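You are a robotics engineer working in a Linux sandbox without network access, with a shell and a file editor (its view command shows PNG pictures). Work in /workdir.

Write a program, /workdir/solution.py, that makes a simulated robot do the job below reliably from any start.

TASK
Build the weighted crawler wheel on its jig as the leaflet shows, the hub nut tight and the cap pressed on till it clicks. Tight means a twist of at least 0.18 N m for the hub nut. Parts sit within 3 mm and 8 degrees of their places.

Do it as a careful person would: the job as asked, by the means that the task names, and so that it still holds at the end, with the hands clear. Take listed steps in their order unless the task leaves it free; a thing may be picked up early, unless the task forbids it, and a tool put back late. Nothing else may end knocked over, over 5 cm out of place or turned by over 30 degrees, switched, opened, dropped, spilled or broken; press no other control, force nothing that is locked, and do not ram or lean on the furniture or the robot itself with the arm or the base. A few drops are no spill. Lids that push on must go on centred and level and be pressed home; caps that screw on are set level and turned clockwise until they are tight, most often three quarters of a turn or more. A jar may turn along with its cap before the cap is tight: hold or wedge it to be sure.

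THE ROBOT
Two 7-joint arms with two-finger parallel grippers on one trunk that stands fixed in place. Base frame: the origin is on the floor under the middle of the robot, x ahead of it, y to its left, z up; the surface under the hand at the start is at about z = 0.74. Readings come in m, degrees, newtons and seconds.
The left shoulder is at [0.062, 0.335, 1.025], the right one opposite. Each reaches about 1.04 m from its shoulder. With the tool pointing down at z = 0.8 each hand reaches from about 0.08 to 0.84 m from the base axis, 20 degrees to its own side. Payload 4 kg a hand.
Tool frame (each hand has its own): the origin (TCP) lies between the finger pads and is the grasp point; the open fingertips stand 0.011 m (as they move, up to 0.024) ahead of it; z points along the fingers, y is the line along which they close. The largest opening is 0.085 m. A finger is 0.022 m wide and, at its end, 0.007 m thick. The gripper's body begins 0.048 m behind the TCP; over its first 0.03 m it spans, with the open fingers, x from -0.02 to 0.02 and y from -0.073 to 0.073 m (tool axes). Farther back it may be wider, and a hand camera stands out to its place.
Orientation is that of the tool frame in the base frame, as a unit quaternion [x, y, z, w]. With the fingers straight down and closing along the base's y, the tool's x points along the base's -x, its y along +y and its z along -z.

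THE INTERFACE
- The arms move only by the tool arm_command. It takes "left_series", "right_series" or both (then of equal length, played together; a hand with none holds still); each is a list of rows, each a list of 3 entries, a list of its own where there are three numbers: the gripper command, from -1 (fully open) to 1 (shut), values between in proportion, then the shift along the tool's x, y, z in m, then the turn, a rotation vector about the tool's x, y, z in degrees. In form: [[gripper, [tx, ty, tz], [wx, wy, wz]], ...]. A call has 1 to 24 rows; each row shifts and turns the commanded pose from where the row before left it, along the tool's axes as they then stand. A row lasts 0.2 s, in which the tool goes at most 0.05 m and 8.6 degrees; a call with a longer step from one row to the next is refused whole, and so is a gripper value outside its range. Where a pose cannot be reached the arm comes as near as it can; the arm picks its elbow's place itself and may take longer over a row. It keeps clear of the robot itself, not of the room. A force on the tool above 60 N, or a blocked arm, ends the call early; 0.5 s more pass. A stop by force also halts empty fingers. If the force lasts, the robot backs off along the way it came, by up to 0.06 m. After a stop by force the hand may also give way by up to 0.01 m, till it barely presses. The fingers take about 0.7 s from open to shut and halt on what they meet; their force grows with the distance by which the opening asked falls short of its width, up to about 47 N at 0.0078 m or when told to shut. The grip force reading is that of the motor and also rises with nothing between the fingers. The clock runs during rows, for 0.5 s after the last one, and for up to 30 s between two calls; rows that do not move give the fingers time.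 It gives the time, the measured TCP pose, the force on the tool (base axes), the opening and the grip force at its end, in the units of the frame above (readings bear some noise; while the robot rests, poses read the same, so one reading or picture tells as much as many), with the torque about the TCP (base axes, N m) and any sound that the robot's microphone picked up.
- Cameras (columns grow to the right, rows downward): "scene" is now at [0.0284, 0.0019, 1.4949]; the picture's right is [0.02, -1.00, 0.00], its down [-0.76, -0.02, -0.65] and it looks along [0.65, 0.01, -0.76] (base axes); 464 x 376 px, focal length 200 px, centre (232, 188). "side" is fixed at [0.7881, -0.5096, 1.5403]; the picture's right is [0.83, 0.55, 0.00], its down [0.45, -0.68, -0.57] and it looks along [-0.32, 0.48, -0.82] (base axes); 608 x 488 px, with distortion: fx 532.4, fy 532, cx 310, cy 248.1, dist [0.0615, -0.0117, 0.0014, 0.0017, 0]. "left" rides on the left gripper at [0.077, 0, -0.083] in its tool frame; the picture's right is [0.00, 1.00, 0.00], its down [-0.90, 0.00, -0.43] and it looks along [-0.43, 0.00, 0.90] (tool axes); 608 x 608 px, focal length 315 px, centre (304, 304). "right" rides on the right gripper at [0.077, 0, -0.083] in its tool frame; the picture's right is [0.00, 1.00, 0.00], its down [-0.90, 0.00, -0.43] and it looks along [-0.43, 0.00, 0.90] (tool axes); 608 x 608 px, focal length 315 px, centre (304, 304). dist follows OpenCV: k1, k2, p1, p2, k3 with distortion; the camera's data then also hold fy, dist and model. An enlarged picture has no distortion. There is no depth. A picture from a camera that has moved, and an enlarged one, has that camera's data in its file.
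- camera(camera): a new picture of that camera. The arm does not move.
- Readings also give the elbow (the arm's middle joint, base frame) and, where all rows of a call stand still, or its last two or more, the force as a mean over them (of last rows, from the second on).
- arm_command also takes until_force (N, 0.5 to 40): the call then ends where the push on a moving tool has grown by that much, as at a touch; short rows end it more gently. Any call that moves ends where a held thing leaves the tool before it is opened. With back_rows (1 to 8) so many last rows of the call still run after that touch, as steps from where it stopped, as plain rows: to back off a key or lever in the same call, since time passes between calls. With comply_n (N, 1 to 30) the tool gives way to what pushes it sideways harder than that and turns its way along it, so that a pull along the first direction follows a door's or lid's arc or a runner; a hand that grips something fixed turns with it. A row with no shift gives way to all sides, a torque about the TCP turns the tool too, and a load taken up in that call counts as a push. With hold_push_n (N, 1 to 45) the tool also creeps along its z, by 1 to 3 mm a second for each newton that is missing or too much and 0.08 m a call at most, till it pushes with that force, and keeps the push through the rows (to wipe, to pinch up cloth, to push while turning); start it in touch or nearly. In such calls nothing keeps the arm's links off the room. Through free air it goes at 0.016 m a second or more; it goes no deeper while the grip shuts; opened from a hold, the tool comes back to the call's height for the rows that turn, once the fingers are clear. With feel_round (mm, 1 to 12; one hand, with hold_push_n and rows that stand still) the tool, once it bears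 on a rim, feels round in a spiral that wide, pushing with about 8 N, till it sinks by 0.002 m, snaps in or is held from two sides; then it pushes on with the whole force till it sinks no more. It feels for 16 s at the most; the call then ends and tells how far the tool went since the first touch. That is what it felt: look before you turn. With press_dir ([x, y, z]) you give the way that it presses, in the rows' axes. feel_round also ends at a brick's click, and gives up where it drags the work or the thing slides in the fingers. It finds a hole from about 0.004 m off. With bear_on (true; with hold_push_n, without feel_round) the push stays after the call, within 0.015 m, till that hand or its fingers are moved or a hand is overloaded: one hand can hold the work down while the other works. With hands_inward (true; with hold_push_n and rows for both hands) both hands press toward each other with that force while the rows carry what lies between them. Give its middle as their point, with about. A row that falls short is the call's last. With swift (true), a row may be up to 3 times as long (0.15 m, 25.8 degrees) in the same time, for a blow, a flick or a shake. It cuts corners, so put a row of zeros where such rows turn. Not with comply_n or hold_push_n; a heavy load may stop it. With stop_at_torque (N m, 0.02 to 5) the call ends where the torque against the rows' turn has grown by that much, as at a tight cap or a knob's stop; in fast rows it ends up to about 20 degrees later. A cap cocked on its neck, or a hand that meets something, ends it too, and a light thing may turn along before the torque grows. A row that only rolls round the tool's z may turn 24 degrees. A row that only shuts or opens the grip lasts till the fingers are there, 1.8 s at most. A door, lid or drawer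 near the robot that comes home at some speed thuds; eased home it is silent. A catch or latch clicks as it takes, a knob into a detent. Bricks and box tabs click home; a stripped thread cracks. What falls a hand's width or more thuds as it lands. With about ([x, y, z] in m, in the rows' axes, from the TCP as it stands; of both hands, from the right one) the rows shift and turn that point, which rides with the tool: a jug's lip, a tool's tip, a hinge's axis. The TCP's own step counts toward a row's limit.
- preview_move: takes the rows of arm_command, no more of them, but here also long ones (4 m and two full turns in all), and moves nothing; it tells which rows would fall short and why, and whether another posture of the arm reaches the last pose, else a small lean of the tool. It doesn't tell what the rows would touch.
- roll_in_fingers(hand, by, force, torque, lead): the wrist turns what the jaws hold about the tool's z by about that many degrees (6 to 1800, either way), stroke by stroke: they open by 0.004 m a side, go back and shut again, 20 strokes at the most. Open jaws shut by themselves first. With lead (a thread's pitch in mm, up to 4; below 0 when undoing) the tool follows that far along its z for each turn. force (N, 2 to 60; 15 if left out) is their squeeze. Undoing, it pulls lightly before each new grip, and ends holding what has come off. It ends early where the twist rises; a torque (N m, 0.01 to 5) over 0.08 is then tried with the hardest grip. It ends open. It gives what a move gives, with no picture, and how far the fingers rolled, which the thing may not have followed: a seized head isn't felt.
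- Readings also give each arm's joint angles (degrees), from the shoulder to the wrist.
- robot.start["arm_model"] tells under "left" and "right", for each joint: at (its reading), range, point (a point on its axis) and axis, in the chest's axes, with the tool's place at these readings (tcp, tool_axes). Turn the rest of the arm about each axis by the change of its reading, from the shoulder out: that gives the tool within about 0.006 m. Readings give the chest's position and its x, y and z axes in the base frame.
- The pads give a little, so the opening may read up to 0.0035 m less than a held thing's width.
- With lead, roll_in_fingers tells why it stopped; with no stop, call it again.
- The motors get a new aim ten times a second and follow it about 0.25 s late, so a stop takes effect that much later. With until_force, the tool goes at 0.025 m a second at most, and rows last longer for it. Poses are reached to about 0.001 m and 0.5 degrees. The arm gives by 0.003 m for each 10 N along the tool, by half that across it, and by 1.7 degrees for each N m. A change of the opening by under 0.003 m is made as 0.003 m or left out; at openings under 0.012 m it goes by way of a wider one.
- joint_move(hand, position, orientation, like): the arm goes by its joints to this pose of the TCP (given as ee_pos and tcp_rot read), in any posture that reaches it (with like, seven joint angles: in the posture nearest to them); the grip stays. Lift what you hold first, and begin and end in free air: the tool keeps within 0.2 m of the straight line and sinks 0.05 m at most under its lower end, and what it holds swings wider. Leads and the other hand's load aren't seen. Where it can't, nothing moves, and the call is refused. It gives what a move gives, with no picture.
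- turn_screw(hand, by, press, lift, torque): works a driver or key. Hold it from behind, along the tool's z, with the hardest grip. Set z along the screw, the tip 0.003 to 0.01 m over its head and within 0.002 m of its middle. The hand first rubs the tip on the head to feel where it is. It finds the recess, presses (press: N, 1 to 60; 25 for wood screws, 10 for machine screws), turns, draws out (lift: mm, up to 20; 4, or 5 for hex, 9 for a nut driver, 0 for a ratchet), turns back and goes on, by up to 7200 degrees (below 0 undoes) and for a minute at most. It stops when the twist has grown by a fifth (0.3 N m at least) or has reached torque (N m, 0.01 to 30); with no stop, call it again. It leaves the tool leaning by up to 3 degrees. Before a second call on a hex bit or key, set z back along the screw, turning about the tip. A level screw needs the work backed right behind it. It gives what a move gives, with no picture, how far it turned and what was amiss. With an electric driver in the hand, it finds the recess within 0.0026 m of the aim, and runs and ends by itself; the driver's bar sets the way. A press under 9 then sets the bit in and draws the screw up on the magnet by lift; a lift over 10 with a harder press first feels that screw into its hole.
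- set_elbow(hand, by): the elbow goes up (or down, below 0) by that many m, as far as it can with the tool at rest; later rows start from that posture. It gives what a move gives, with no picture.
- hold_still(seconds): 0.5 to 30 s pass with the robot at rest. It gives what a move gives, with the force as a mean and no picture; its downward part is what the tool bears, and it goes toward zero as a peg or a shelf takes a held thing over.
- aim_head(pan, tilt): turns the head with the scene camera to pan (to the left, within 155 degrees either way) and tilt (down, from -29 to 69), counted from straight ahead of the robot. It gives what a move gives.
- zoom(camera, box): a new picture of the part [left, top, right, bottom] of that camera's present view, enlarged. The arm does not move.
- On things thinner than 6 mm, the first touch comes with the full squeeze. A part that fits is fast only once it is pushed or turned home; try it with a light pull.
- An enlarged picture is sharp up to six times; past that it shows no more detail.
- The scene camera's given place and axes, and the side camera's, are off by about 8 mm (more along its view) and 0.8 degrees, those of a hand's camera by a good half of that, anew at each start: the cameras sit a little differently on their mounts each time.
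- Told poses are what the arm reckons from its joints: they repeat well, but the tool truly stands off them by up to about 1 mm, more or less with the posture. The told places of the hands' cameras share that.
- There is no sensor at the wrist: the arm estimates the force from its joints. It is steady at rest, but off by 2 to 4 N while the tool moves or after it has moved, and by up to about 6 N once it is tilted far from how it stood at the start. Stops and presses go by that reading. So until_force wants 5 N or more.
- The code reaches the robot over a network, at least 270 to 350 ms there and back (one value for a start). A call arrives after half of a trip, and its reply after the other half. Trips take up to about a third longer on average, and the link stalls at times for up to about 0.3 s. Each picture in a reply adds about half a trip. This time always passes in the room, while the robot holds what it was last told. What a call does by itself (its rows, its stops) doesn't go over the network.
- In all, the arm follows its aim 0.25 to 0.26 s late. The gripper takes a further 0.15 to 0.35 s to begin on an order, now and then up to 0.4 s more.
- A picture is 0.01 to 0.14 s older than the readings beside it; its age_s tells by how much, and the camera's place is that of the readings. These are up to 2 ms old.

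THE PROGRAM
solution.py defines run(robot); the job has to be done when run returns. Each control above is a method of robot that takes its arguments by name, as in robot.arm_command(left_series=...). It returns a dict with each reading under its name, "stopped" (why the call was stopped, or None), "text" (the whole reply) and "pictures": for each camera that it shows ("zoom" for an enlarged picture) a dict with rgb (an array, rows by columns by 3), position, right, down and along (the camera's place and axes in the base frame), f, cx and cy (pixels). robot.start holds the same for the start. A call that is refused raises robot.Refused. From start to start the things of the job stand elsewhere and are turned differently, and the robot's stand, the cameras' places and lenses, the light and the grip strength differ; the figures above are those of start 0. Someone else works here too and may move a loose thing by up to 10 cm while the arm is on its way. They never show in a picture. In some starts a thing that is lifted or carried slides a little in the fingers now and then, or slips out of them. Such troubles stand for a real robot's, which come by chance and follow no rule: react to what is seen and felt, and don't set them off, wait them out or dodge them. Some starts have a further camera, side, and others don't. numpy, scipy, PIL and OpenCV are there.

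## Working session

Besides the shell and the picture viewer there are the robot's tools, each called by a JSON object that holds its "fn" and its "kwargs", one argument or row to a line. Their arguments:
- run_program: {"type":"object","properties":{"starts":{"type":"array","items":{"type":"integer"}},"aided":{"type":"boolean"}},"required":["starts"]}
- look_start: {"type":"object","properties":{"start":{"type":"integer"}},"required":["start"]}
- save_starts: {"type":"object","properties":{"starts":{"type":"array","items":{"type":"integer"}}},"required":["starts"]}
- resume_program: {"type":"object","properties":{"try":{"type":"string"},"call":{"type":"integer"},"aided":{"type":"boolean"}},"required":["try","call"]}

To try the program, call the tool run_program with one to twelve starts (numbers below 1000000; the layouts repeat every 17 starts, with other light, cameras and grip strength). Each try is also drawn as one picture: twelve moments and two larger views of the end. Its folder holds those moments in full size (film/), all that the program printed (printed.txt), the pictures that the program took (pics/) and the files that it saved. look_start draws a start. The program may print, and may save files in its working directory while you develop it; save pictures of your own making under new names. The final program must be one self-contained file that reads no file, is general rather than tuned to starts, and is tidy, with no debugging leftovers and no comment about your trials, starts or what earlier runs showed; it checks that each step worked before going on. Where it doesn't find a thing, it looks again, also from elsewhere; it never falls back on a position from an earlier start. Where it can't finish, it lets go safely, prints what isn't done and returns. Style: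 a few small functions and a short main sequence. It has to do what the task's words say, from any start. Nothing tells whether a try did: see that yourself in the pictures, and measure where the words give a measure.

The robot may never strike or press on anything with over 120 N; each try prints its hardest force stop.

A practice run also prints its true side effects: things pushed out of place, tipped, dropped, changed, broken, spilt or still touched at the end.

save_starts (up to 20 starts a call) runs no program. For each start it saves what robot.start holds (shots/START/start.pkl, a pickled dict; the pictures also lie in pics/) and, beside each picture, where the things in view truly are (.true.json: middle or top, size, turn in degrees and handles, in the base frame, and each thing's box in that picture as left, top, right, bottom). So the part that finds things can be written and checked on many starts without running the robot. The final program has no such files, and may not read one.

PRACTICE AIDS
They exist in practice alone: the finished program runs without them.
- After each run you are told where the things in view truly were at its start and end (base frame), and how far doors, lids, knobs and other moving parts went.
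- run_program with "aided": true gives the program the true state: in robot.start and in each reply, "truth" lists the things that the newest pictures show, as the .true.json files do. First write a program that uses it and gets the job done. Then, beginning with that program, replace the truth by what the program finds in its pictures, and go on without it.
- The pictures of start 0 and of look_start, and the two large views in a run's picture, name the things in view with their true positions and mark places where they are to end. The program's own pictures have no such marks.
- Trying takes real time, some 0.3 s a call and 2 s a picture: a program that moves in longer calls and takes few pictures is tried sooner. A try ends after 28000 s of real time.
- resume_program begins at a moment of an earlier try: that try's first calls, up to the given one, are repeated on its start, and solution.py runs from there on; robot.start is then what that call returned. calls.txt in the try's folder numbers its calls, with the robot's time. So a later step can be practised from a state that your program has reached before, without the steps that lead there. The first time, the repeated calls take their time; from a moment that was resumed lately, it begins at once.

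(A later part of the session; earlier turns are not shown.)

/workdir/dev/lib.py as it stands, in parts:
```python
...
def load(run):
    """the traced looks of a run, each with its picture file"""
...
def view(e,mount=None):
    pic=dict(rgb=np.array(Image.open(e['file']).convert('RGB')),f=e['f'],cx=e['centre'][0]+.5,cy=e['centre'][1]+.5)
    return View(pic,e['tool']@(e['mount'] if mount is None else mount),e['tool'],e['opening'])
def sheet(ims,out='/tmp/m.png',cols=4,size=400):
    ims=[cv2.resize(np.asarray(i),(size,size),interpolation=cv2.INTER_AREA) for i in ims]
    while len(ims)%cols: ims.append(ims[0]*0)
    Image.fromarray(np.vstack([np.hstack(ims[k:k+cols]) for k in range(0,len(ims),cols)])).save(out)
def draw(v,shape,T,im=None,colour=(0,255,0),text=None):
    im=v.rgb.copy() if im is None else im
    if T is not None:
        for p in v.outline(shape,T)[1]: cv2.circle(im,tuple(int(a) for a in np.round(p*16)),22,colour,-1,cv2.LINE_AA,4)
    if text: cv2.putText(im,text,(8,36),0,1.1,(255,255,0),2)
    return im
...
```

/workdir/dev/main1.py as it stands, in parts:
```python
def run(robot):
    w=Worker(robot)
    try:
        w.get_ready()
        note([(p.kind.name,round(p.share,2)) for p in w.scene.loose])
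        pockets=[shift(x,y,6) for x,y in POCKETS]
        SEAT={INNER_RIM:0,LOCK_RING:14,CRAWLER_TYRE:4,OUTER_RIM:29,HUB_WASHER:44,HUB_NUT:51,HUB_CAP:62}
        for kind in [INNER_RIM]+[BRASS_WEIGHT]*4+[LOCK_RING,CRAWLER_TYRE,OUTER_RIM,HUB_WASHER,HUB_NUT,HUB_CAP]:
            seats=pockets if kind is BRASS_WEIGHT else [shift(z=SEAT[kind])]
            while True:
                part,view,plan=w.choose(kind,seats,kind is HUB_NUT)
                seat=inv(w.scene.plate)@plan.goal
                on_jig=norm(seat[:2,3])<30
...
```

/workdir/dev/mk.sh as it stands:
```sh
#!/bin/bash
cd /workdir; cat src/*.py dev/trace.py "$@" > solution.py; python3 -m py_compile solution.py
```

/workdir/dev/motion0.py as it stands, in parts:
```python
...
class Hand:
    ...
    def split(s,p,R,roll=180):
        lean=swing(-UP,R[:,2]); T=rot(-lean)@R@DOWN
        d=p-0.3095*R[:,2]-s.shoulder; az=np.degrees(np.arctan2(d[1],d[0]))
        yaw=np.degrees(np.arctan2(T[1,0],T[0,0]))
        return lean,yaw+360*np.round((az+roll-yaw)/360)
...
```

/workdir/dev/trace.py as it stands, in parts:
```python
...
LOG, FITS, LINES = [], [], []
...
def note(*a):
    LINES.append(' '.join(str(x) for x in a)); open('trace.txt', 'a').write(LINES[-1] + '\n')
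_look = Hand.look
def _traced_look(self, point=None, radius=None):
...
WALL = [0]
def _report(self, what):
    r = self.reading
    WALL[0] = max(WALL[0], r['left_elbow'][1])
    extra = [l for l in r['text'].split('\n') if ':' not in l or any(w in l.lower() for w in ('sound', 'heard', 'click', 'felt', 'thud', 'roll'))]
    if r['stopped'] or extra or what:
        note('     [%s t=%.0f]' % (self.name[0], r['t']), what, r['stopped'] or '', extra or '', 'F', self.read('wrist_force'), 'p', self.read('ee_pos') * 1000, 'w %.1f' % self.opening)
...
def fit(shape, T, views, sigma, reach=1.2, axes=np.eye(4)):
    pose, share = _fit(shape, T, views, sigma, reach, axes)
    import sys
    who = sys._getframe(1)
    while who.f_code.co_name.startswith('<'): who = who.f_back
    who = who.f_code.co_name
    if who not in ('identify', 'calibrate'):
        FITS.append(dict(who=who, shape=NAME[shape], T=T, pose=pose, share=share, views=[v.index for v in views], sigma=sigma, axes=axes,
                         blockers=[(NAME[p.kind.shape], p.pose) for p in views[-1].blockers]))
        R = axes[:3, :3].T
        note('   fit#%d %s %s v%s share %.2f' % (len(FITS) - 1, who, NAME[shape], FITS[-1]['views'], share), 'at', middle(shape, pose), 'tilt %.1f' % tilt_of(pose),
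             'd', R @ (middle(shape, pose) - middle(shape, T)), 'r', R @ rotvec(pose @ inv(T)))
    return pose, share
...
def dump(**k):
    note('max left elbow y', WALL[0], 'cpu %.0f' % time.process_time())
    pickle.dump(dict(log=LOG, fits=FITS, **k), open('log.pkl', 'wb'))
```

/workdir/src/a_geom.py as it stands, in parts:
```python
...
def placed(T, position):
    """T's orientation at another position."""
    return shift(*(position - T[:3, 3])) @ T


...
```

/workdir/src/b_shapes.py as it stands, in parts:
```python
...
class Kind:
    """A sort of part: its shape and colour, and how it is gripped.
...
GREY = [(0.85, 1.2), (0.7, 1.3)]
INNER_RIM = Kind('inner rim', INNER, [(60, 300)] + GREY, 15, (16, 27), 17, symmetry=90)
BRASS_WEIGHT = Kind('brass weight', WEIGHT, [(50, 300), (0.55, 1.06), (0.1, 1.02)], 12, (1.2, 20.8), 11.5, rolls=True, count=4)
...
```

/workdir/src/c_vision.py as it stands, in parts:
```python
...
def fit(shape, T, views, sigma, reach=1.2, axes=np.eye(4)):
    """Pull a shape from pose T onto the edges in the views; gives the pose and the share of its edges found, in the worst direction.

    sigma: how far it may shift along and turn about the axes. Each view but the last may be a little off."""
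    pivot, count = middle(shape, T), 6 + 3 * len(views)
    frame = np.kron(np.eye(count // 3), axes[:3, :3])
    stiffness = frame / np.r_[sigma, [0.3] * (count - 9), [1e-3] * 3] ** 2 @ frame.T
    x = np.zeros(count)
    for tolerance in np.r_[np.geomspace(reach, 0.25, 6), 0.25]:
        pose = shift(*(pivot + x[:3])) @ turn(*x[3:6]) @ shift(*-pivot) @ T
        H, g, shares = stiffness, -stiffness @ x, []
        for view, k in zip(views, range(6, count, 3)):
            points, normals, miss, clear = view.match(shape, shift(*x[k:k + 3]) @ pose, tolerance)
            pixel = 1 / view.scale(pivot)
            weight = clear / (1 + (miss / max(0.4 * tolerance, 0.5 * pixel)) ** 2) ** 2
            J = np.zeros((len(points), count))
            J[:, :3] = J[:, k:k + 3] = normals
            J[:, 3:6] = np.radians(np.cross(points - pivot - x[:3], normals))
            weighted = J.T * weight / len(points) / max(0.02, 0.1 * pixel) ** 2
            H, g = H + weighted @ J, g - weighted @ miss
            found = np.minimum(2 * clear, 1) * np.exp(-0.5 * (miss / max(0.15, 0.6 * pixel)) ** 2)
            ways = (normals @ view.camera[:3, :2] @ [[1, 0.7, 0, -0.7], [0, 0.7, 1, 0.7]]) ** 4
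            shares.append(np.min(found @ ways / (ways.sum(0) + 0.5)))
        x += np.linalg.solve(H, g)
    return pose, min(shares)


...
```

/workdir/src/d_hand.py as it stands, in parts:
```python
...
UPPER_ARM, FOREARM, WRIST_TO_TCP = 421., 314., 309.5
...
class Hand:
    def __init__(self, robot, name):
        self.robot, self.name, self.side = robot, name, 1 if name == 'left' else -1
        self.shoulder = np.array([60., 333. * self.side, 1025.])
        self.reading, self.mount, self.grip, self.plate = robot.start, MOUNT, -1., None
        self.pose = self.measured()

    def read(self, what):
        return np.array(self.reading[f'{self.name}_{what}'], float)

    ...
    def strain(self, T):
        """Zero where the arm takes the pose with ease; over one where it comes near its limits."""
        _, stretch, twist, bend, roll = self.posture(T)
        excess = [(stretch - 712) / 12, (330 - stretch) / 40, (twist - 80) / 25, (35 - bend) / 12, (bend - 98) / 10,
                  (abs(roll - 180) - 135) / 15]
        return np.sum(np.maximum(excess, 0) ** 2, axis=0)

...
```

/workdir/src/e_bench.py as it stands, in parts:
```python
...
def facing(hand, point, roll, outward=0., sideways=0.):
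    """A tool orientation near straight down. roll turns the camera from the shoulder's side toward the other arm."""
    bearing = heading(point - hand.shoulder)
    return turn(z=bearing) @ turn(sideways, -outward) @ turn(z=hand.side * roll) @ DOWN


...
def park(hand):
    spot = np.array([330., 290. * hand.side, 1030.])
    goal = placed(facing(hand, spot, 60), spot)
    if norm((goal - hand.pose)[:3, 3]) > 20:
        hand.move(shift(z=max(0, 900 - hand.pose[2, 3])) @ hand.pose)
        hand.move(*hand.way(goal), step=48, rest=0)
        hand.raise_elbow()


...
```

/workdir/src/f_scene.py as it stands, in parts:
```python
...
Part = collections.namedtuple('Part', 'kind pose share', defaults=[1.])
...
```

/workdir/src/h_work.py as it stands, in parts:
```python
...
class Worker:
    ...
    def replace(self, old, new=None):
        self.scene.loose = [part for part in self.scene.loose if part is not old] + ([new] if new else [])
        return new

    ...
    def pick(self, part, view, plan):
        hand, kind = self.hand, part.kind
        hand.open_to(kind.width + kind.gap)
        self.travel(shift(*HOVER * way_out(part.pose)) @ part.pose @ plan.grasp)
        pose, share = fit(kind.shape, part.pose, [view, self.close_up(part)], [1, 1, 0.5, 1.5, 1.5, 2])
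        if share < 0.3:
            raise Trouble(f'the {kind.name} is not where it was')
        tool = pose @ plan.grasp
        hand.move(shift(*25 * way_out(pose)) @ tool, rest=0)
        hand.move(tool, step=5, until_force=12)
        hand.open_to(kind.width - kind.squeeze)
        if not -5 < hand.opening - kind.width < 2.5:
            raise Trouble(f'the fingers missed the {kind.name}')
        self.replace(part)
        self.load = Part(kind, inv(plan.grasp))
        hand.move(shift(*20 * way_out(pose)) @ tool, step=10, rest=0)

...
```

```bash
cd /workdir; cut -c1-260 runs/008_start14/trace.txt; echo; cut -c1-260 runs/008_start25/trace.txt; tail -12 runs/008_start14/calls.txt; cat > dev/show.py <<'E'
exec(open('/workdir/dev/lib.py').read())
# usage: show.py run  f12 f13 (fits) or v12 (plain views) ; [size=..] [cols=..]
run=sys.argv[1]; d=load(run); ims=[]; opt=dict(size=400,cols=4)
for a in sys.argv[2:]:
    if '=' in a: k,x=a.split('='); opt[k]=int(x)
    elif a[0]=='v': ims.append(draw(view(d['log'][int(a[1:])]),None,None,text=a))
    else:
        f=d['fits'][int(a[1:])]; sh=globals()[f['shape']]
        for i in (f['views'] if a[0]=='F' else f['views'][-1:]):
            v=view(d['log'][i])
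            if i==f['views'][-1]: v.blockers=[Part(Kind('',globals()[n],0,0,0,0),T) for n,T in f['blockers']]
            ims.append(draw(v,sh,f['pose'],text='%s %.2f'%(a,f['share'])))
sheet(ims,cols=min(opt['cols'],len(ims)),size=opt['size'])
E
```

```text
     [r t=102] grip 85.0   F [-1.9 -0.3 -0.9] p [611.3 132.2 893. ] w 85.3
[('tyre', np.float64(0.9)), ('outer rim', np.float64(0.81)), ('lock ring', np.float64(0.72)), ('inner rim', np.float64(0.44)), ('hub cap', np.float64(0.79)), ('brass weight', np.float64(0.76)), ('brass weight', np.float64(0.65)), ('hub nut', np.float64(0.65)),
   fit#0 inspect INNER v[27, 28] share 0.39 at [483.45 258.21 777.64] tilt 5.5 d [-0.54 -1.    0.27] r [ 1.8  -1.73 -0.16]
   fit#1 inspect INNER v[27, 28] share 0.20 at [482.72 256.54 779.14] tilt 8.8 d [-0.09  0.46 -0.6 ] r [-1.75  0.01 -0.14]
   fit#2 inspect INNER v[27, 28] share 0.25 at [483.76 256.84 777.3 ] tilt 5.1 d [-0.49  0.71  0.29] r [-1.22 -0.99 -0.52]
   fit#3 inspect INNER v[27, 28] share 0.23 at [482.93 260.47 778.58] tilt 8.6 d [-0.16 -0.97 -1.16] r [ 1.74  0.26 -0.45]
   fit#4 inspect INNER v[27, 28] share 0.40 at [483.45 258.23 777.64] tilt 5.4 d [-0.53 -0.99  0.63] r [ 2.32 -1.76 -0.29]
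PICK inner rim right t=169 cost 0.7 lean 8/13/8 held [-2.58 -0.   42.82] stretch 695/698 roll 115/184 goal [0. 0. 0.]
     [r t=174] grip 27.0   F [-1.7  0.1 -1.1] p [474.8 255.5 861.7] w 26.7
!! TROUBLE the right hand fell short
max left elbow y 0.3861 cpu 28

     [r t=87] grip 85.0   F [-0.2 -1.4 -1.1] p [657.9  56.  892.7] w 85.3
[('tyre', np.float64(0.9)), ('outer rim', np.float64(0.77)), ('inner rim', np.float64(0.67)), ('lock ring', np.float64(0.65)), ('brass weight', np.float64(0.75)), ('hub cap', np.float64(0.67)), ('hub nut', np.float64(0.65)), ('brass weight', np.float64(0.65)),
   fit#0 inspect INNER v[27, 28] share 0.45 at [577.16 243.66 778.89] tilt 0.3 d [-0.05  0.2  -0.55] r [-0.07  0.08  0.35]
   fit#1 inspect INNER v[27, 28] share 0.44 at [577.17 243.65 778.91] tilt 0.3 d [-0.05  0.19 -0.59] r [0.03 0.25 0.63]
   fit#2 inspect INNER v[27, 28] share 0.18 at [575.35 244.1  777.7 ] tilt 3.8 d [ 0.78 -0.27  1.19] r [-0.32  1.25  0.15]
   fit#3 inspect INNER v[27, 28] share 0.25 at [576.82 242.53 778.11] tilt 4.4 d [ 0.15 -0.46  1.6 ] r [-0.59 -0.25  0.35]
   fit#4 inspect INNER v[27, 28] share 0.11 at [576.64 244.28 776.74] tilt 0.6 d [ 0.98 -1.04  3.24] r [0.33 0.47 0.83]
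PICK inner rim left t=166 cost 0.1 lean 0/0/0 held [ 0.   -0.   41.47] stretch 531/671 roll 175/310 goal [0. 0. 0.]
     [l t=171] grip 27.0   F [ 0.6 -0.7 -1. ] p [576.3 242.8 856.9] w 27.2
   fit#5 pick INNER v[28, 29] share 0.46 at [576.96 243.49 778.8 ] tilt 0.1 d [-0.2  -0.17 -0.09] r [-0.18 -0.29  0.14]
     [l t=179] {'until_force': 12}   F [ 0.3 -0.2 -0.8] p [576.5 243.5 786.3] w 27.2
     [l t=180] grip 6.0   F [ 0.1 -1.  -0.5] p [576.5 243.4 786.2] w 17.6
!! TROUBLE the fingers missed the inner rim
max left elbow y 0.446 cpu 27
69 154.6 s arm_command
70 154.9 s zoom
71 160.3 s arm_command
72 160.6 s zoom
73 165.5 s zoom
74 169.3 s arm_command
75 169.6 s zoom
76 174.3 s arm_command
77 176.3 s arm_command
78 177.5 s arm_command
79 178.7 s arm_command
80 184.4 s arm_command
```

```bash
cd /workdir; python3 dev/show.py 008_start25 F0 f5 size=600; python3 - <<'E'
exec(open('/workdir/dev/lib.py').read())
d=load('008_start14')
for e in d['log'][-4:]: print(e['hand'],e['joints'],e['elbow'],e['tool'][:3,3])
d=load('008_start25')
for e in d['log']: print(e['i'],e['hand'][0],e['elbow'][1],end='; ')
E
```

```text
right [ 34.4  55.3 -15.4  38.2  12.7  87.4 127.6] [ 0.35 -0.14  1.27] [570.49  83.09 944.5 ]
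right [ 46.1  52.6 -16.3  43.5  13.7  73.3 126.6] [ 0.3  -0.09  1.28] [496.53 224.85 954.09]
right [ 46.1  52.6 -16.3  43.5  13.7  73.3 126.6] [ 0.3  -0.09  1.28] [496.42 224.84 954.07]
right [54.2 62.9 -0.8 35.6  0.4 75.4 40. ] [ 0.28 -0.03  1.22] [474.54 255.83 861.88]
0 l 0.2089; 1 l 0.195; 2 l 0.1758; 3 l 0.3082; 4 l 0.1949; 5 l 0.1301; 6 l 0.2079; 7 l 0.1482; 8 l 0.2399; 9 l 0.278; 10 l 0.3271; 11 l 0.3341; 12 l 0.2689; 13 r -0.184; 14 r -0.1651; 15 r -0.163; 16 r -0.2741; 17 r -0.099; 18 r -0.136; 19 r -0.2089; 20 r -0.087; 21 r -0.2791; 22 r -0.2259; 23 r -0.274; 24 r -0.271; 25 r -0.194; 26 l 0.3261; 27 l 0.3261; 28 l 0.2519; 29 l 0.248; 
```

View /tmp/m.png

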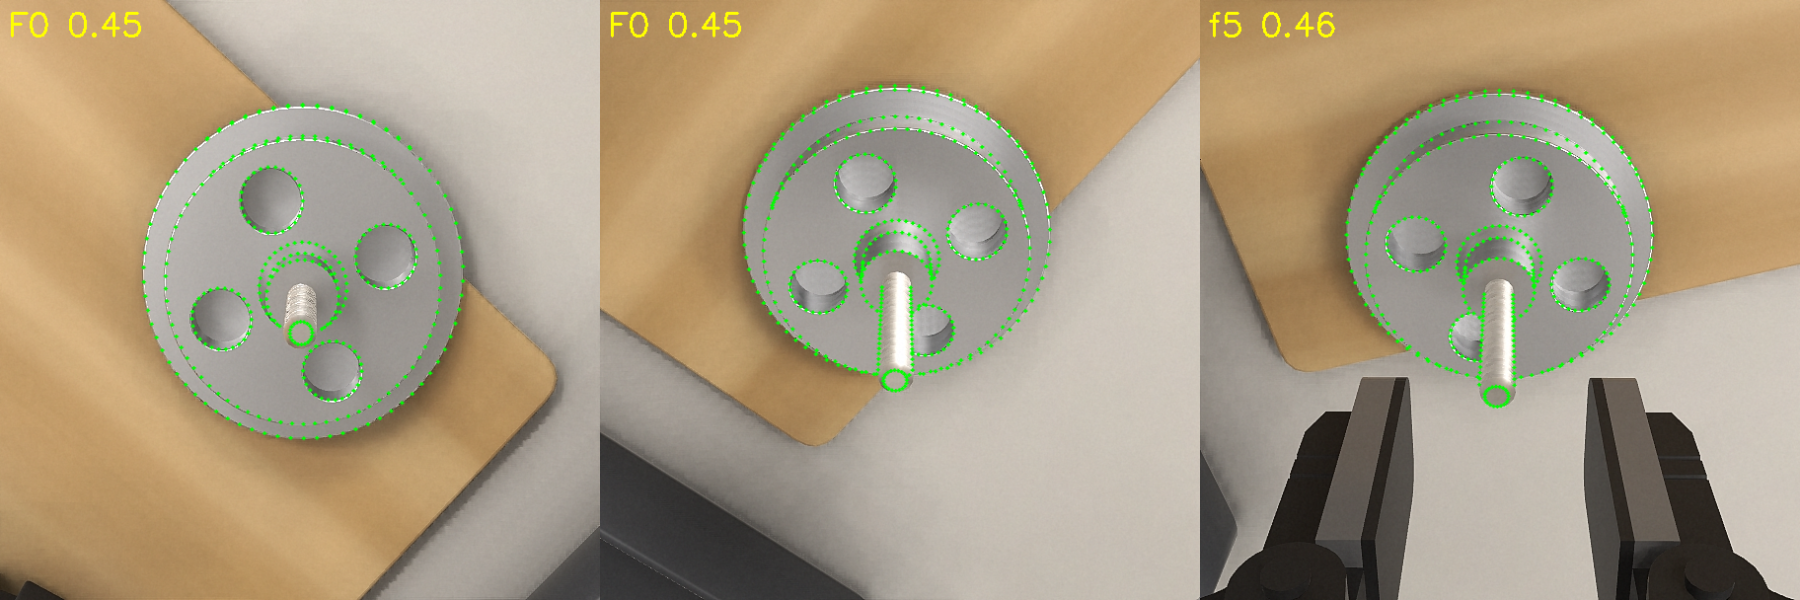

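```bash
cd /workdir; python3 - <<'E'
import re
s=open('src/d_hand.py').read()
s=s.replace('''        self.shoulder = np.array([60., 333. * self.side, 1025.])
''','''        self.shoulder, self.berth = np.array([60., 333. * self.side, 1025.]), np.array([300., 295. * self.side, 1030.])
''')
s=s.replace('''        excess = [(stretch - 712) / 12, (330 - stretch) / 40, (twist - 80) / 25, (35 - bend) / 12, (bend - 98) / 10,
                  (abs(roll - 180) - 135) / 15]
''','''        wrist = T[..., :2, 3] - WRIST_TO_TCP * T[..., :2, 2]
        other_hand = norm(wrist - self.berth[:2] * [1, -1], axis=-1)
        excess = [(stretch - 712) / 12, (330 - stretch) / 40, (twist - 80) / 25, (35 - bend) / 12, (bend - 98) / 10,
                  (abs(roll - 180) - 135) / 15, (320 - other_hand) / 50]
''')
open('src/d_hand.py','w').write(s)
s=open('src/e_bench.py').read()
s=s.replace('''    spot = np.array([330., 290. * hand.side, 1030.])
    goal = placed(facing(hand, spot, 60), spot)
''','''    goal = placed(facing(hand, hand.berth, 60), hand.berth)
''')
open('src/e_bench.py','w').write(s)
s=open('src/b_shapes.py').read()
s=s.replace("15, (16, 27), 17, symmetry=90","15, (16, 27), 19, symmetry=90")
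open('src/b_shapes.py','w').write(s)
s=open('src/c_vision.py').read()
s=s.replace("max(0.15, 0.6 * pixel)","max(0.15 + 0.004 * shape.radius, 0.6 * pixel)")
open('src/c_vision.py','w').write(s)
s=open('src/h_work.py').read()
s=s.replace("if not -5 < hand.opening - kind.width < 2.5:","if abs(hand.opening - kind.width) > 5:")
open('src/h_work.py','w').write(s)
s=open('dev/trace.py').read()
s=s.replace("    WALL[0] = max(WALL[0], r['left_elbow'][1])\n","    if r['left_elbow'][1] > WALL[0]: WALL[:] = r['left_elbow'][1], r['t']\n")
s=s.replace("note('max left elbow y', WALL[0]","note('max left elbow y', WALL")
s=s.replace("""    if who not in ('identify', 'calibrate'):
""","""    if who not in ('identify', 'calibrate'):
        if who == 'inspect' and FITS and FITS[-1]['who'] == who and FITS[-1]['views'] == [v.index for v in views]:
            if share <= FITS[-1]['share']: return pose, share
            FITS.pop(); LINES.pop()
""")
s=s.replace("; open('trace.txt', 'a').write(LINES[-1] + '\\n')","")
s=s.replace("    pickle.dump(dict(log=LOG","    open('trace.txt', 'w').write('\\n'.join(LINES) + '\\n')\n    pickle.dump(dict(log=LOG")
open('dev/trace.py','w').write(s)
s=open('dev/main1.py').read()
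s=s.replace("note([(p.kind.name,round(p.share,2)) for p in w.scene.loose])","note(*['%s %.2f,'%(p.kind.name[-6:],p.share) for p in w.scene.loose])")
open('dev/main1.py','w').write(s)
E
dev/mk.sh dev/main1.py && echo ok
```

```text
ok
```

{"fn": "run_program", "kwargs": {
  "starts": [14,25],
  "aided": true
}}

```text
start 14: the program ran to its end; ended at 866 s after 385 calls; force stops 0; side effects: none; picture: runs/009_start14/film.png
truly, at the start (base frame, m): inner rim middle [0.483, 0.257, 0.777], turned 45.0 degrees; brass weight middle [0.525, 0.123, 0.757], turned -78.0 degrees; brass weight middle [0.694, -0.082, 0.757], turned 34.0 degrees; brass weight middle [0.707, -0.031, 0.757], turned -174.0 degrees; brass weight middle [0.659, 0.235, 0.757], turned -165.0 degrees; green lock ring middle [0.555, 0.382, 0.753], turned 22.0 degrees; crawler tyre middle [0.665, 0.31, 0.768], turned -90.0 degrees; outer rim middle [0.703, 0.049, 0.757], turned -10.0 degrees; hub washer middle [0.498, 0.168, 0.747], turned 90.0 degrees; hub nut middle [0.493, 0.0, 0.747], turned 174.0 degrees; hub cap middle [0.693, 0.164, 0.752], turned -57.0 degrees; bit case lid middle [0.479, -0.61, 0.764], turned to 180.0 degrees (shut 0.0, open 180.0); small nut socket middle [0.58, -0.622, 0.778], turned 10.0 degrees; medium nut socket middle [0.57, -0.635, 0.778], turned -10.0 degrees; hex bit middle [0.551, -0.653, 0.773], turned 45.0 degrees; small nut socket middle [0.591, -0.633, 0.778], turned -50.0 degrees
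truly, at the end (base frame, m): inner rim middle [0.615, 0.155, 0.789], turned 86.0 degrees; brass weight middle [0.634, 0.153, 0.771], turned 172.0 degrees; brass weight middle [0.614, 0.136, 0.771], turned -148.0 degrees; brass weight middle [0.596, 0.156, 0.771], turned -141.0 degrees; brass weight middle [0.616, 0.173, 0.771], turned 11.0 degrees; green lock ring middle [0.614, 0.155, 0.777], turned -43.0 degrees; crawler tyre middle [0.615, 0.154, 0.781], turned 161.0 degrees; outer rim middle [0.615, 0.155, 0.795], turned -31.0 degrees; hub washer middle [0.616, 0.155, 0.802], turned -45.0 degrees; hub nut middle [0.615, 0.155, 0.811], turned 76.0 degrees; hub cap middle [0.615, 0.155, 0.824], turned 137.0 degrees; folded club t-shirt middle [0.551, -0.228, 0.771], turned -89.0 degrees; folded club t-shirt middle [0.549, -0.236, 0.75], turned -91.0 degrees; caddy middle [0.532, 0.517, 0.757], turned -90.0 degrees; wheel jig middle [0.615, 0.155, 0.755], turned -90.0 degrees; wheel kit board middle [0.615, 0.155, 0.745], turned -90.0 degrees
truly, parts that move: bit case lid turns from 0 (shut) to 180 (open) degrees: 180 at the start, 180 to 180 on the way, 180 at the end

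start 25: the program ran to its end; ended at 793 s after 371 calls; force stops 0; side effects: none; picture: runs/009_start25/film.png
truly, at the start (base frame, m): inner rim middle [0.577, 0.243, 0.779], turned 151.0 degrees; brass weight middle [0.737, -0.139, 0.757], turned 126.0 degrees; brass weight middle [0.674, -0.128, 0.757], turned 85.0 degrees; brass weight middle [0.581, -0.016, 0.757], turned -88.0 degrees; brass weight middle [0.668, -0.023, 0.757], turned -6.0 degrees; green lock ring middle [0.77, 0.037, 0.753], turned 3.0 degrees; crawler tyre middle [0.729, 0.252, 0.768], turned -25.0 degrees; outer rim middle [0.542, -0.082, 0.755], turned 177.0 degrees; hub washer middle [0.557, 0.054, 0.749], turned 45.0 degrees; hub nut middle [0.627, -0.071, 0.751], turned -163.0 degrees; hub cap middle [0.704, -0.121, 0.752], turned -5.0 degrees; folded club t-shirt middle [0.601, -0.328, 0.771], turned -89.0 degrees; folded club t-shirt middle [0.599, -0.336, 0.75], turned -91.0 degrees; wheel jig middle [0.665, 0.055, 0.755], turned -90.0 degrees; wheel kit board middle [0.665, 0.055, 0.745], turned -90.0 degrees; caddy middle [0.582, 0.417, 0.757], turned -90.0 degrees
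truly, at the end (base frame, m): inner rim middle [0.666, 0.055, 0.789], turned 87.0 degrees; brass weight middle [0.665, 0.036, 0.771], turned -164.0 degrees; brass weight middle [0.647, 0.056, 0.771], turned 79.0 degrees; brass weight middle [0.685, 0.054, 0.771], turned 14.0 degrees; brass weight middle [0.668, 0.074, 0.771], turned -12.0 degrees; green lock ring middle [0.667, 0.055, 0.777], turned -61.0 degrees; crawler tyre middle [0.666, 0.056, 0.781], turned -43.0 degrees; outer rim middle [0.666, 0.055, 0.795], turned 115.0 degrees; hub washer middle [0.666, 0.055, 0.802], turned -48.0 degrees; hub nut middle [0.666, 0.055, 0.814], turned 141.0 degrees; hub cap middle [0.666, 0.055, 0.826], turned 160.0 degrees; folded club t-shirt middle [0.601, -0.328, 0.771], turned -89.0 degrees; folded club t-shirt middle [0.599, -0.336, 0.75], turned -91.0 degrees; caddy middle [0.582, 0.417, 0.757], turned -90.0 degrees
```

```bash
cd /workdir; cut -c1-230 runs/009_start14/trace.txt | grep -v "inspect\| pick " | sed 's/  */ /g' | head -170
```

```text
 [r t=102] grip 85.0 F [-2.1 0.4 -3.4] p [611.9 132. 893.1] w 85.3
tyre 0.91, er rim 0.79, k ring 0.70, er rim 0.50, ub cap 0.80, weight 0.77, weight 0.68, weight 0.66, weight 0.62, washer 0.58, ub nut 0.58,
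PICK inner rim left t=171 cost 1.0 lean 8/6/8 held [ 2.86 0. 44.8 ] stretch 464/620 roll 183/222 goal [-0. 0. 0.]
 [l t=176] grip 27.0 F [ 0.5 1.3 -0.6] p [485.9 256.7 861. ] w 26.7
 [l t=182] {'until_force': 12} F [ 0.9 1.9 -1. ] p [486.6 255.6 788.6] w 26.7
 [l t=184] grip 6.0 F [ 0.6 1.3 -0.9] p [486.7 255.6 788.7] w 16.0
 fit#2 check_load INNER v[30] share 0.73 at [572.93 131.73 831.46] tilt 2.6 d [-0.8 -0.52 1.05] r [-1.52 2.24 0.81]
 fit#3 check_jig PEG v[31] share 0.95 at [614.53 155.41 763.74] tilt 0.0 d [-0.14 -0.14 -0.01] r [ 0. -0. 0.01]
 fit#4 check_load INNER v[32] share 0.74 at [614.79 155.48 811.87] tilt 0.7 d [-0.01 -0.07 -0.16] r [-0.14 0.66 -0.05]
 [l t=195] {'until_force': 8} F [-1. 1.5 1.5] p [619.9 156.9 800.5] w 16.0
 GAP -1.00
 [l t=196] grip 20.0 F [0.8 1. 1.1] p [619.8 157.1 799.3] w 20.0
 fit#5 release INNER v[33] share 0.78 at [614.65 155.47 789.04] tilt 0.2 d [ 0.12 0.06 -0.7 ] r [-0.06 -0.21 0.5 ]
 [l t=205] grip 20.0 F [0.8 0.2 0. ] p [606. 146. 852.4] w 20.0
PICK brass weight left t=216 cost 0.9 lean 0/0/0 held [ 0. -0. 36.] stretch 514/606 roll 309/197 goal [19. 0. 6.]
 [l t=219] grip 24.0 F [-0.2 1.6 0.7] p [529.7 116. 853.4] w 23.9
 [l t=231] {'until_force': 12} F [-0.2 -0.8 -0.8] p [525.1 123.6 781.6] w 23.9
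 [l t=232] grip 3.0 F [-0.4 -0.6 -1.1] p [525.2 123.5 781.8] w 12.0
 fit#8 check_load WEIGHT v[39] share 0.72 at [632.72 155.79 815.01] tilt 0.4 d [-0.48 -0.22 0.38] r [-0.48 -0.13 -0. ]
 fit#9 check_jig INNER v[40] share 0.60 at [614.74 155.67 789.75] tilt 0.0 d [ 0.07 0.11 -0. ] r [ 0. -0. -0.02]
 fit#10 check_load WEIGHT v[41] share 0.72 at [633.51 155.76 795.59] tilt 0.2 d [-0.09 -0. 0.15] r [-0.02 0.12 -0. ]
 [l t=245] {'until_force': 8} F [ 1.4 0.5 -1.2] p [635.4 155.3 796. ] w 12.0
 GAP -2.77
 [l t=246] grip 17.0 F [ 1.3 0.5 -1. ] p [635.6 155.2 796.4] w 17.6
 fit#11 release WEIGHT v[42] share 0.20 at [633.98 155.24 771.48] tilt 0.5 d [ 0.24 -0.44 -1.76] r [-0.11 0.5 -0. ]
PICK brass weight left t=264 cost 1.6 lean 8/8/8 held [-1.81 -0. 37.4 ] stretch 699/527 roll 179/203 goal [-19. 0. 6.]
 [l t=267] grip 24.0 F [-0.7 0.6 1.9] p [694.1 -33. 868.1] w 24.4
 [l t=273] {'until_force': 12} F [-0.5 1.1 0.6] p [702.2 -28.7 779.8] w 24.4
 [l t=275] grip 3.0 F [-0.8 0.9 0.3] p [702.3 -28.7 779.9] w 12.0
 fit#14 check_load WEIGHT v[48] share 0.84 at [596.55 156.24 818.93] tilt 0.9 d [ 2.01 -0.31 -1.76] r [0.25 0.5 0.03]
 fit#15 check_jig INNER v[49] share 0.76 at [614.87 155.6 789.74] tilt 0.0 d [ 0.2 0.04 -0.01] r [-0. 0. -0.04]
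 fit#16 check_load WEIGHT v[50] share 0.78 at [596.28 155.42 795.11] tilt 0.2 d [ 0.11 -0. -0.18] r [-0.07 -0.07 -0.01]
 [l t=286] {'until_force': 8} F [1.9 0.2 1.1] p [591.6 155.1 795.7] w 12.0
 GAP -1.65
 [l t=287] grip 17.0 F [1.8 0.2 1.6] p [591.6 155.1 795.7] w 17.2
 fit#17 release WEIGHT v[51] share 0.50 at [596.53 155.39 774.85] tilt 1.7 d [ 0.66 -0.2 1.61] r [0.77 1.52 0. ]
PICK brass weight left t=306 cost 1.3 lean 0/0/0 held [ 3. 0. 36.] stretch 611/582 roll 280/106 goal [-0. 19. 6.]
 [l t=308] grip 24.0 F [0.1 0.6 1.2] p [666.9 228.9 853.5] w 24.4
 [l t=319] {'until_force': 12} F [ 0.9 0.2 -0.6] p [659.3 232.3 781.1] w 24.4
 [l t=320] grip 3.0 F [0.9 0.2 0. ] p [659.4 232.3 781.4] w 11.6
 fit#20 check_load WEIGHT v[57] share 0.73 at [615.11 175.32 816.11] tilt 0.2 d [-0.12 -0.29 0.33] r [-0.16 -0.06 -0. ]
 fit#21 check_jig INNER v[58] share 0.68 at [614.95 155.44 789.74] tilt 0.0 d [ 0.28 -0.12 -0. ] r [0. 0. 0.01]
 fit#22 check_load WEIGHT v[59] share 0.60 at [614.43 174.35 794.96] tilt 0.3 d [-0.14 -0. 0.15] r [-0.03 -0.08 -0. ]
 [l t=337] {'until_force': 8} F [0.9 1.5 0.6] p [615. 177. 796.4] w 11.6
 GAP -2.31
 [l t=339] grip 17.0 F [0.7 1.5 1. ] p [615.2 177. 796.8] w 17.2
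 fit#23 release WEIGHT v[60] share 0.47 at [614.71 174.28 772.89] tilt 1.0 d [-0.23 -0.16 -0.35] r [1.01 0.12 0. ]
PICK brass weight right t=361 cost 1.9 lean 8/8/8 held [ 1.81 0. 37.4 ] stretch 703/703 roll 243/55 goal [ 0. -19. 6.]
 [r t=364] grip 24.0 F [-0.1 -1.5 -0.1] p [696.1 -69.9 855.4] w 23.9
 [r t=370] {'until_force': 12} F [-0.7 -1.8 -1.7] p [694.9 -77.8 783.6] w 23.9
 [r t=373] grip 3.0 F [-0.8 -1.2 -0.3] p [695. -78.1 783.9] w 12.0
 fit#26 check_load WEIGHT v[66] share 0.48 at [614.93 136.99 815.45] tilt 1.7 d [-0.3 -0.23 0.68] r [ 1.6 0.17 -0.23]
 fit#27 check_jig INNER v[67] share 0.72 at [614.89 155.88 790.56] tilt 0.0 d [-0. -0.14 -0.01] r [ 0. -0. 0.09]
 fit#28 check_load WEIGHT v[68] share 0.53 at [615. 136.78 796.12] tilt 0.2 d [ 0.02 0. -0.03] r [ 0. 0.04 -0. ]
 [r t=388] {'until_force': 8} F [ 0.3 -2.2 -0.8] p [615.8 132.5 798.6] w 12.0
 GAP -2.34
 [r t=390] grip 17.0 F [ 0.3 -2.2 -0.6] p [615.9 132.5 798.8] w 17.2
 fit#29 release WEIGHT v[69] share 0.93 at [614.57 136.96 771.31] tilt 0.8 d [-0.37 0.08 -2.75] r [-0.76 -0.37 0. ]
PICK lock ring left t=415 cost 1.2 lean 0/0/0 held [ 0. -0. 23.66] stretch 499/588 roll 84/48 goal [-0. 0. 14.]
 [l t=418] grip 71.4 F [-0.1 1.4 -0.4] p [568.9 375.3 860.3] w 71.3
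 [l t=425] {'until_force': 12} F [ 0.1 2.9 -0.6] p [555.3 382.7 767.6] w 71.3
 [l t=426] grip 53.4 F [ 0. 2.9 -0.5] p [555.4 382.7 767.9] w 58.8
 fit#32 check_load RING v[75] share 0.77 at [651.05 176.29 865.83] tilt 0.4 d [-0.31 -0.23 -0.46] r [-0.1 -0.57 -0. ]
 fit#33 check_jig INNER v[76] share 0.76 at [615.02 155.33 789.74] tilt 0.0 d [ 0.34 -0.23 -0.01] r [ 0. -0. -0.05]
 fit#34 check_load RING v[77] share 0.78 at [614.99 155.3 844.43] tilt 0.3 d [-0. -0.04 -0.01] r [-0.09 0.06 -0. ]
 [l t=441] {'until_force': 8} F [-1.3 -1. 1.6] p [615.2 154.9 791.9] w 58.8
 [l t=442] {'until_force': 8} F [-1.1 -1.2 1.7] p [615.2 154.9 791.9] w 58.8
 GAP -1.54
 [l t=443] grip 64.4 F [ 0.1 -1.2 -0.3] p [614.9 155.1 791.5] w 64.8
 fit#35 release RING v[78] share 0.80 at [614.73 155.39 775.09] tilt 0.4 d [-0.29 0.07 -2.15] r [ 0.14 -0.34 0. ]
PICK tyre left t=455 cost 0.9 lean 0/0/0 held [ 0. -41. 55.04] stretch 640/621 roll 315/230 goal [-0. 0. 4.]
 [l t=458] grip 34.5 F [-0.8 0.3 -0.7] p [668. 309.9 851.4] w 34.9
 [l t=465] grip 34.5 F [ 0.3 -0.2 0.2] p [695.6 337.9 860.8] w 34.9
 [l t=470] {'until_force': 12} F [1.9 1.1 0.1] p [694.4 339.3 799.6] w 34.9
 [l t=473] grip 16.5 F [ 2.8 0.6 -0.6] p [694.6 339.4 799.9] w 24.8
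 fit#38 check_load TYRE v[84] share 0.71 at [558.05 123.35 880.58] tilt 0.4 d [ 0.61 -0.37 0.35] r [-0.15 -0.2 0. ]
 fit#39 check_jig STUD v[85] share 0.84 at [614.4 155.29 815.25] tilt 0.0 d [-0.27 -0.27 -0. ] r [ 0. -0. 0.]
 fit#40 check_load TYRE v[86] share 0.72 at [614.42 154.82 858.91] tilt 0.2 d [-0. -0.02 0.04] r [-0.04 0.09 0. ]
 [l t=488] {'until_force': 8} F [ 0.3 -0.7 -0.9] p [636. 119. 823.7] w 24.8
 [l t=490] {'until_force': 8} F [ 1.5 1.8 -1.2] p [636. 119. 814.7] w 24.8
 GAP -0.83
 [l t=492] grip 30.5 F [ 1.1 1.2 -0.9] p [636. 119.1 814.6] w 30.8
 fit#41 release TYRE v[87] share 0.71 at [615.02 154.94 780.14] tilt 0.7 d [ 0.62 -0.36 -2.11] r [ 0.24 0.69 -0. ]
PICK outer rim left t=509 cost 0.9 lean 0/0/0 held [ 0. -0. 31.32] stretch 705/591 roll 69/48 goal [-0. 0. 29.]
 [l t=512] grip 26.0 F [-0.7 0. -1.8] p [700.7 40.6 865.7] w 26.0
 [l t=519] {'until_force': 12} F [0.1 0.2 1.5] p [702.1 50.5 773.1] w 25.6
 [l t=520] grip 11.0 F [-1. 1. 2.5] p [702.2 50.4 773.4] w 20.0
 fit#44 check_load OUTER v[93] share 0.59 at [655.84 179.15 871.67] tilt 4.6 d [-1.47 -0.27 -2.12] r [ 0.32 -4.13 0.02]
 fit#45 check_jig STUD v[94] share 0.84 at [614.79 155.14 815.24] tilt 0.0 d [ 0.12 -0.42 -0. ] r [-0. 0. 0.]
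 fit#46 check_load OUTER v[95] share 0.56 at [614.54 155.05 848.44] tilt 1.0 d [ 0.18 0. -0.15] r [-0.03 0.96 -0. ]
 [l t=536] {'until_force': 8} F [3.7 1.2 0.5] p [614.9 155.1 812.6] w 20.0
 GAP -1.75
 [l t=538] grip 25.0 F [ 1.6 1.2 -0.3] p [614.1 154.5 811.8] w 24.8
 fit#47 release OUTER v[96] share 0.86 at [613.02 154.99 794.5 ] tilt 0.1 d [-1.77 -0.15 -1.74] r [ 0.09 -0.04 -0.01]
PICK hub washer left t=561 cost 5.4 lean 24/7/24 held [ 7.91 0. 27.34] stretch 459/512 roll 202/86 goal [-0. 0. 44.]
 [l t=563] grip 31.9 F [ 1.1 1.1 -0.2] p [507.3 155.2 857.5] w 31.6
 [l t=571] {'until_force': 12} F [ 0.8 0.6 -0.5] p [491.1 167.7 770.9] w 31.6
 [l t=572] grip 10.9 F [ 0.6 1. -0.4] p [491.1 167.8 771.1] w 19.2
 fit#50 check_load WASHER v[106] share 0.71 at [615.37 155.59 862.12] tilt 0.1 d [-0.29 -0.28 0.3 ] r [ 0.15 0.22 -0.07]
 fit#51 check_jig STUD v[107] share 0.14 at [614.02 155.1 815.25] tilt 0.0 d [-0.65 -0.46 -0. ] r [-0. -0. -0.]
 fit#52 check_load WASHER v[108] share 0.66 at [614.28 155.33 840.5 ] tilt 0.2 d [ 0.03 -0. -0.02] r [ 0.03 0.06 -0.01]
 [l t=585] {'until_force': 8} stopped in row 6 (left hand): the force on the tool changed by as much as was asked; the commanded pose now lies on the row's line, as far along as the tool got F [-0.9 0.6 1. ] p [612.3 154.1 
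 GAP 21.12
 [l t=586] grip 24.9 F [0.6 0. 1. ] p [612.2 153.6 850. ] w 25.2
 fit#53 release WASHER v[109] share 0.69 at [614.28 155.63 802.75] tilt 0.7 d [-0.39 0.07 -1. ] r [ 0.37 -0.58 -0. ]
PICK hub nut left t=599 cost 2.4 lean 0/9/0 held [ 0. 0. 28.53] stretch 506/595 roll 140/48 goal [-0. 0. 51.]
 [l t=601] grip 37.6 F [ 1.4 0.4 -0.5] p [497.8 -14.4 857.6] w 37.9
 [l t=606] {'until_force': 12} F [-0.1 0.8 -0.3] p [489.9 1. 769. ] w 37.9
 [l t=608] grip 16.6 F [-0.1 0.7 -0.5] p [489.9 1. 769.1] w 25.6
 fit#56 check_load NUT v[115] share 0.82 at [614.99 155.48 862.74] tilt 0.3 d [ 0.44 -0.23 0.01] r [ 0.22 -0.18 0. ]
 fit#57 check_jig STUD v[116] share 0.77 at [614.1 155.54 815.25] tilt 0.0 d [-0.57 -0.02 0. ] r [0. 0. 0.]
 fit#58 check_load NUT v[117] share 0.81 at [614.49 155.51 843.06] tilt 0.2 d [ 0.02 -0.01 -0.04] r [ 0.13 -0.12 0. ]
 [l t=619] {'until_force': 8} stopped in row 10 (left hand): the force on the tool changed by as much as was asked; the commanded pose now lies on the row's line, as far along as the tool got F [-1. 1.1 0.9] p [615.1 155.1
 GAP 3.86
t: 679.6
left_ee_pos: [0.6148, 0.1546, 0.8379]
left_tcp_rot: [0.174, 0.985, 0.004, 0.0]
left_wrist_force: [0.4, -0.6, 0.0]
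left_mean force: [0.4, -0.34, 0.14]
left_moment: [0.08, 0.09, -0.01]
left_opening: 0.0384
left_finger_force: 0.0
left_joint angles: [-1.8, 54.8, -41.4, 71.8, 36.7, 66.5, 158.2]
left_elbow: [0.401, 0.348, 1.2709]
right_ee_pos: [0.2993, -0.2946, 1.0298]
right_tcp_rot: [0.431, 0.902, -0.002, 0.001]
right_wrist_force: [-1.0, -0.8, 0.3]
right_mean force: [-0.98, -0.83, 0.33]
right_moment: [0.16, -0.02, -0.06]
right_opening: 0.0172
right_finger_force: 0.2
right_joint angles: [18.2, -7.9, 8.4, 116.8, 1.5, 71.0, 118.5]
right_elbow: [0.008, -0.353, 1.442]
chest position: [0.0, 0.0001, 1.0249]
chest axes: [[1.0, 0.0, 0.0], [0.0, 1.0, 0.0], [0.0, 0.0, 1.0]]
head pan, tilt: [0.0, 50.0]
fingers rolled: 770.0
strokes: 5
 [l t=680] roll ['fingers rolled: 770.0'] F [ 0.4 -0.6 0. ] p [614.8 154.6 837.9] w 38.4

 [l t=740] roll ['fingers rolled: 730.0'] F [ 0.6 -0.9 0.9] p [615.9 154.4 837.4] w 37.9

 [l t=810] roll the twist at the wrist rose to the torque asked for ['fingers rolled: 658.0'] F [-1. -0.2 0.5] p [615.6 155.6 837. ] w 37.9
 [l t=812] grip 30.6 F [-1.2 -0.5 0.6] p [615.6 155.5 837. ] w 31.2
 fit#59 release NUT v[121] share 0.87 at [613.89 155.32 811.54] tilt 0.3 d [-0.22 -0.21 -1.21] r [-0.17 -0.23 0. ]
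PICK hub cap left t=824 cost 2.3 lean 0/0/0 held [ 0. -0. 27.98] stretch 657/597 roll 210/48 goal [-0. 0. 62.]
 [l t=827] grip 26.0 F [ 1. -0.1 -0.1] p [703.2 152. 862.7] w 26.0
 [l t=834] {'until_force': 12} F [0.4 1.7 0.8] p [693.6 164.6 774.5] w 26.0
 [l t=836] grip 5.0 F [-1.1 1.1 2.8] p [693.8 164.5 775. ] w 14.0
 [l t=844] grip 5.0 F [-0.1 1. 0.1] p [615.6 155.4 885.9] w 14.0
 fit#62 check_load CAP v[127] share 0.65 at [615.72 156.04 863.61] tilt 0.9 d [-0.61 -0.17 0.82] r [-0.88 0.24 0. ]
 fit#63 check_jig STUD v[128] share 0.79 at [614.08 155.32 815.24] tilt 0.0 d [-0.59 -0.24 -0.01] r [ 0. 0. -0.]
 fit#64 check_load CAP v[129] share 0.63 at [614.19 155.36 842.96] tilt 0.9 d [-0.28 0.02 0.29] r [-0.23 -0.56 0. ]
 [l t=851] {'until_force': 8} stopped in row 6 (left hand): the force on the tool changed by as much as was asked; the commanded pose now lies on the row's line, as far along as the tool got F [-0.2 0.7 2.2] p [613.9 155.9 
 GAP 1.07
 [l t=854] {'hold_push_n': 30} ['heard: snap'] F [-10.5 5.3 31. ] p [614.5 155.5 846.2] w 14.0
t: 853.6
left_ee_pos: [0.6145, 0.1555, 0.8462]
left_tcp_rot: [-0.26, 0.965, -0.013, 0.003]
left_wrist_force: [-10.5, 5.3, 31.0]
left_mean force: [-7.9, 4.52, 23.52]
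left_moment: [0.1, 0.33, -0.02]
left_opening: 0.014
left_finger_force: 47.0
left_joint angles: [7.6, 48.1, -17.7, 73.3, 13.9, 59.6, 123.3]
left_elbow: [0.3701, 0.294, 1.307]
right_ee_pos: [0.2981, -0.2946, 1.0298]
right_tcp_rot: [0.431, 0.902, -0.001, 0.001]
right_wrist_force: [-0.8, -2.2, -0.6]
right_mean force: [-0.85, -2.15, -0.56]
```

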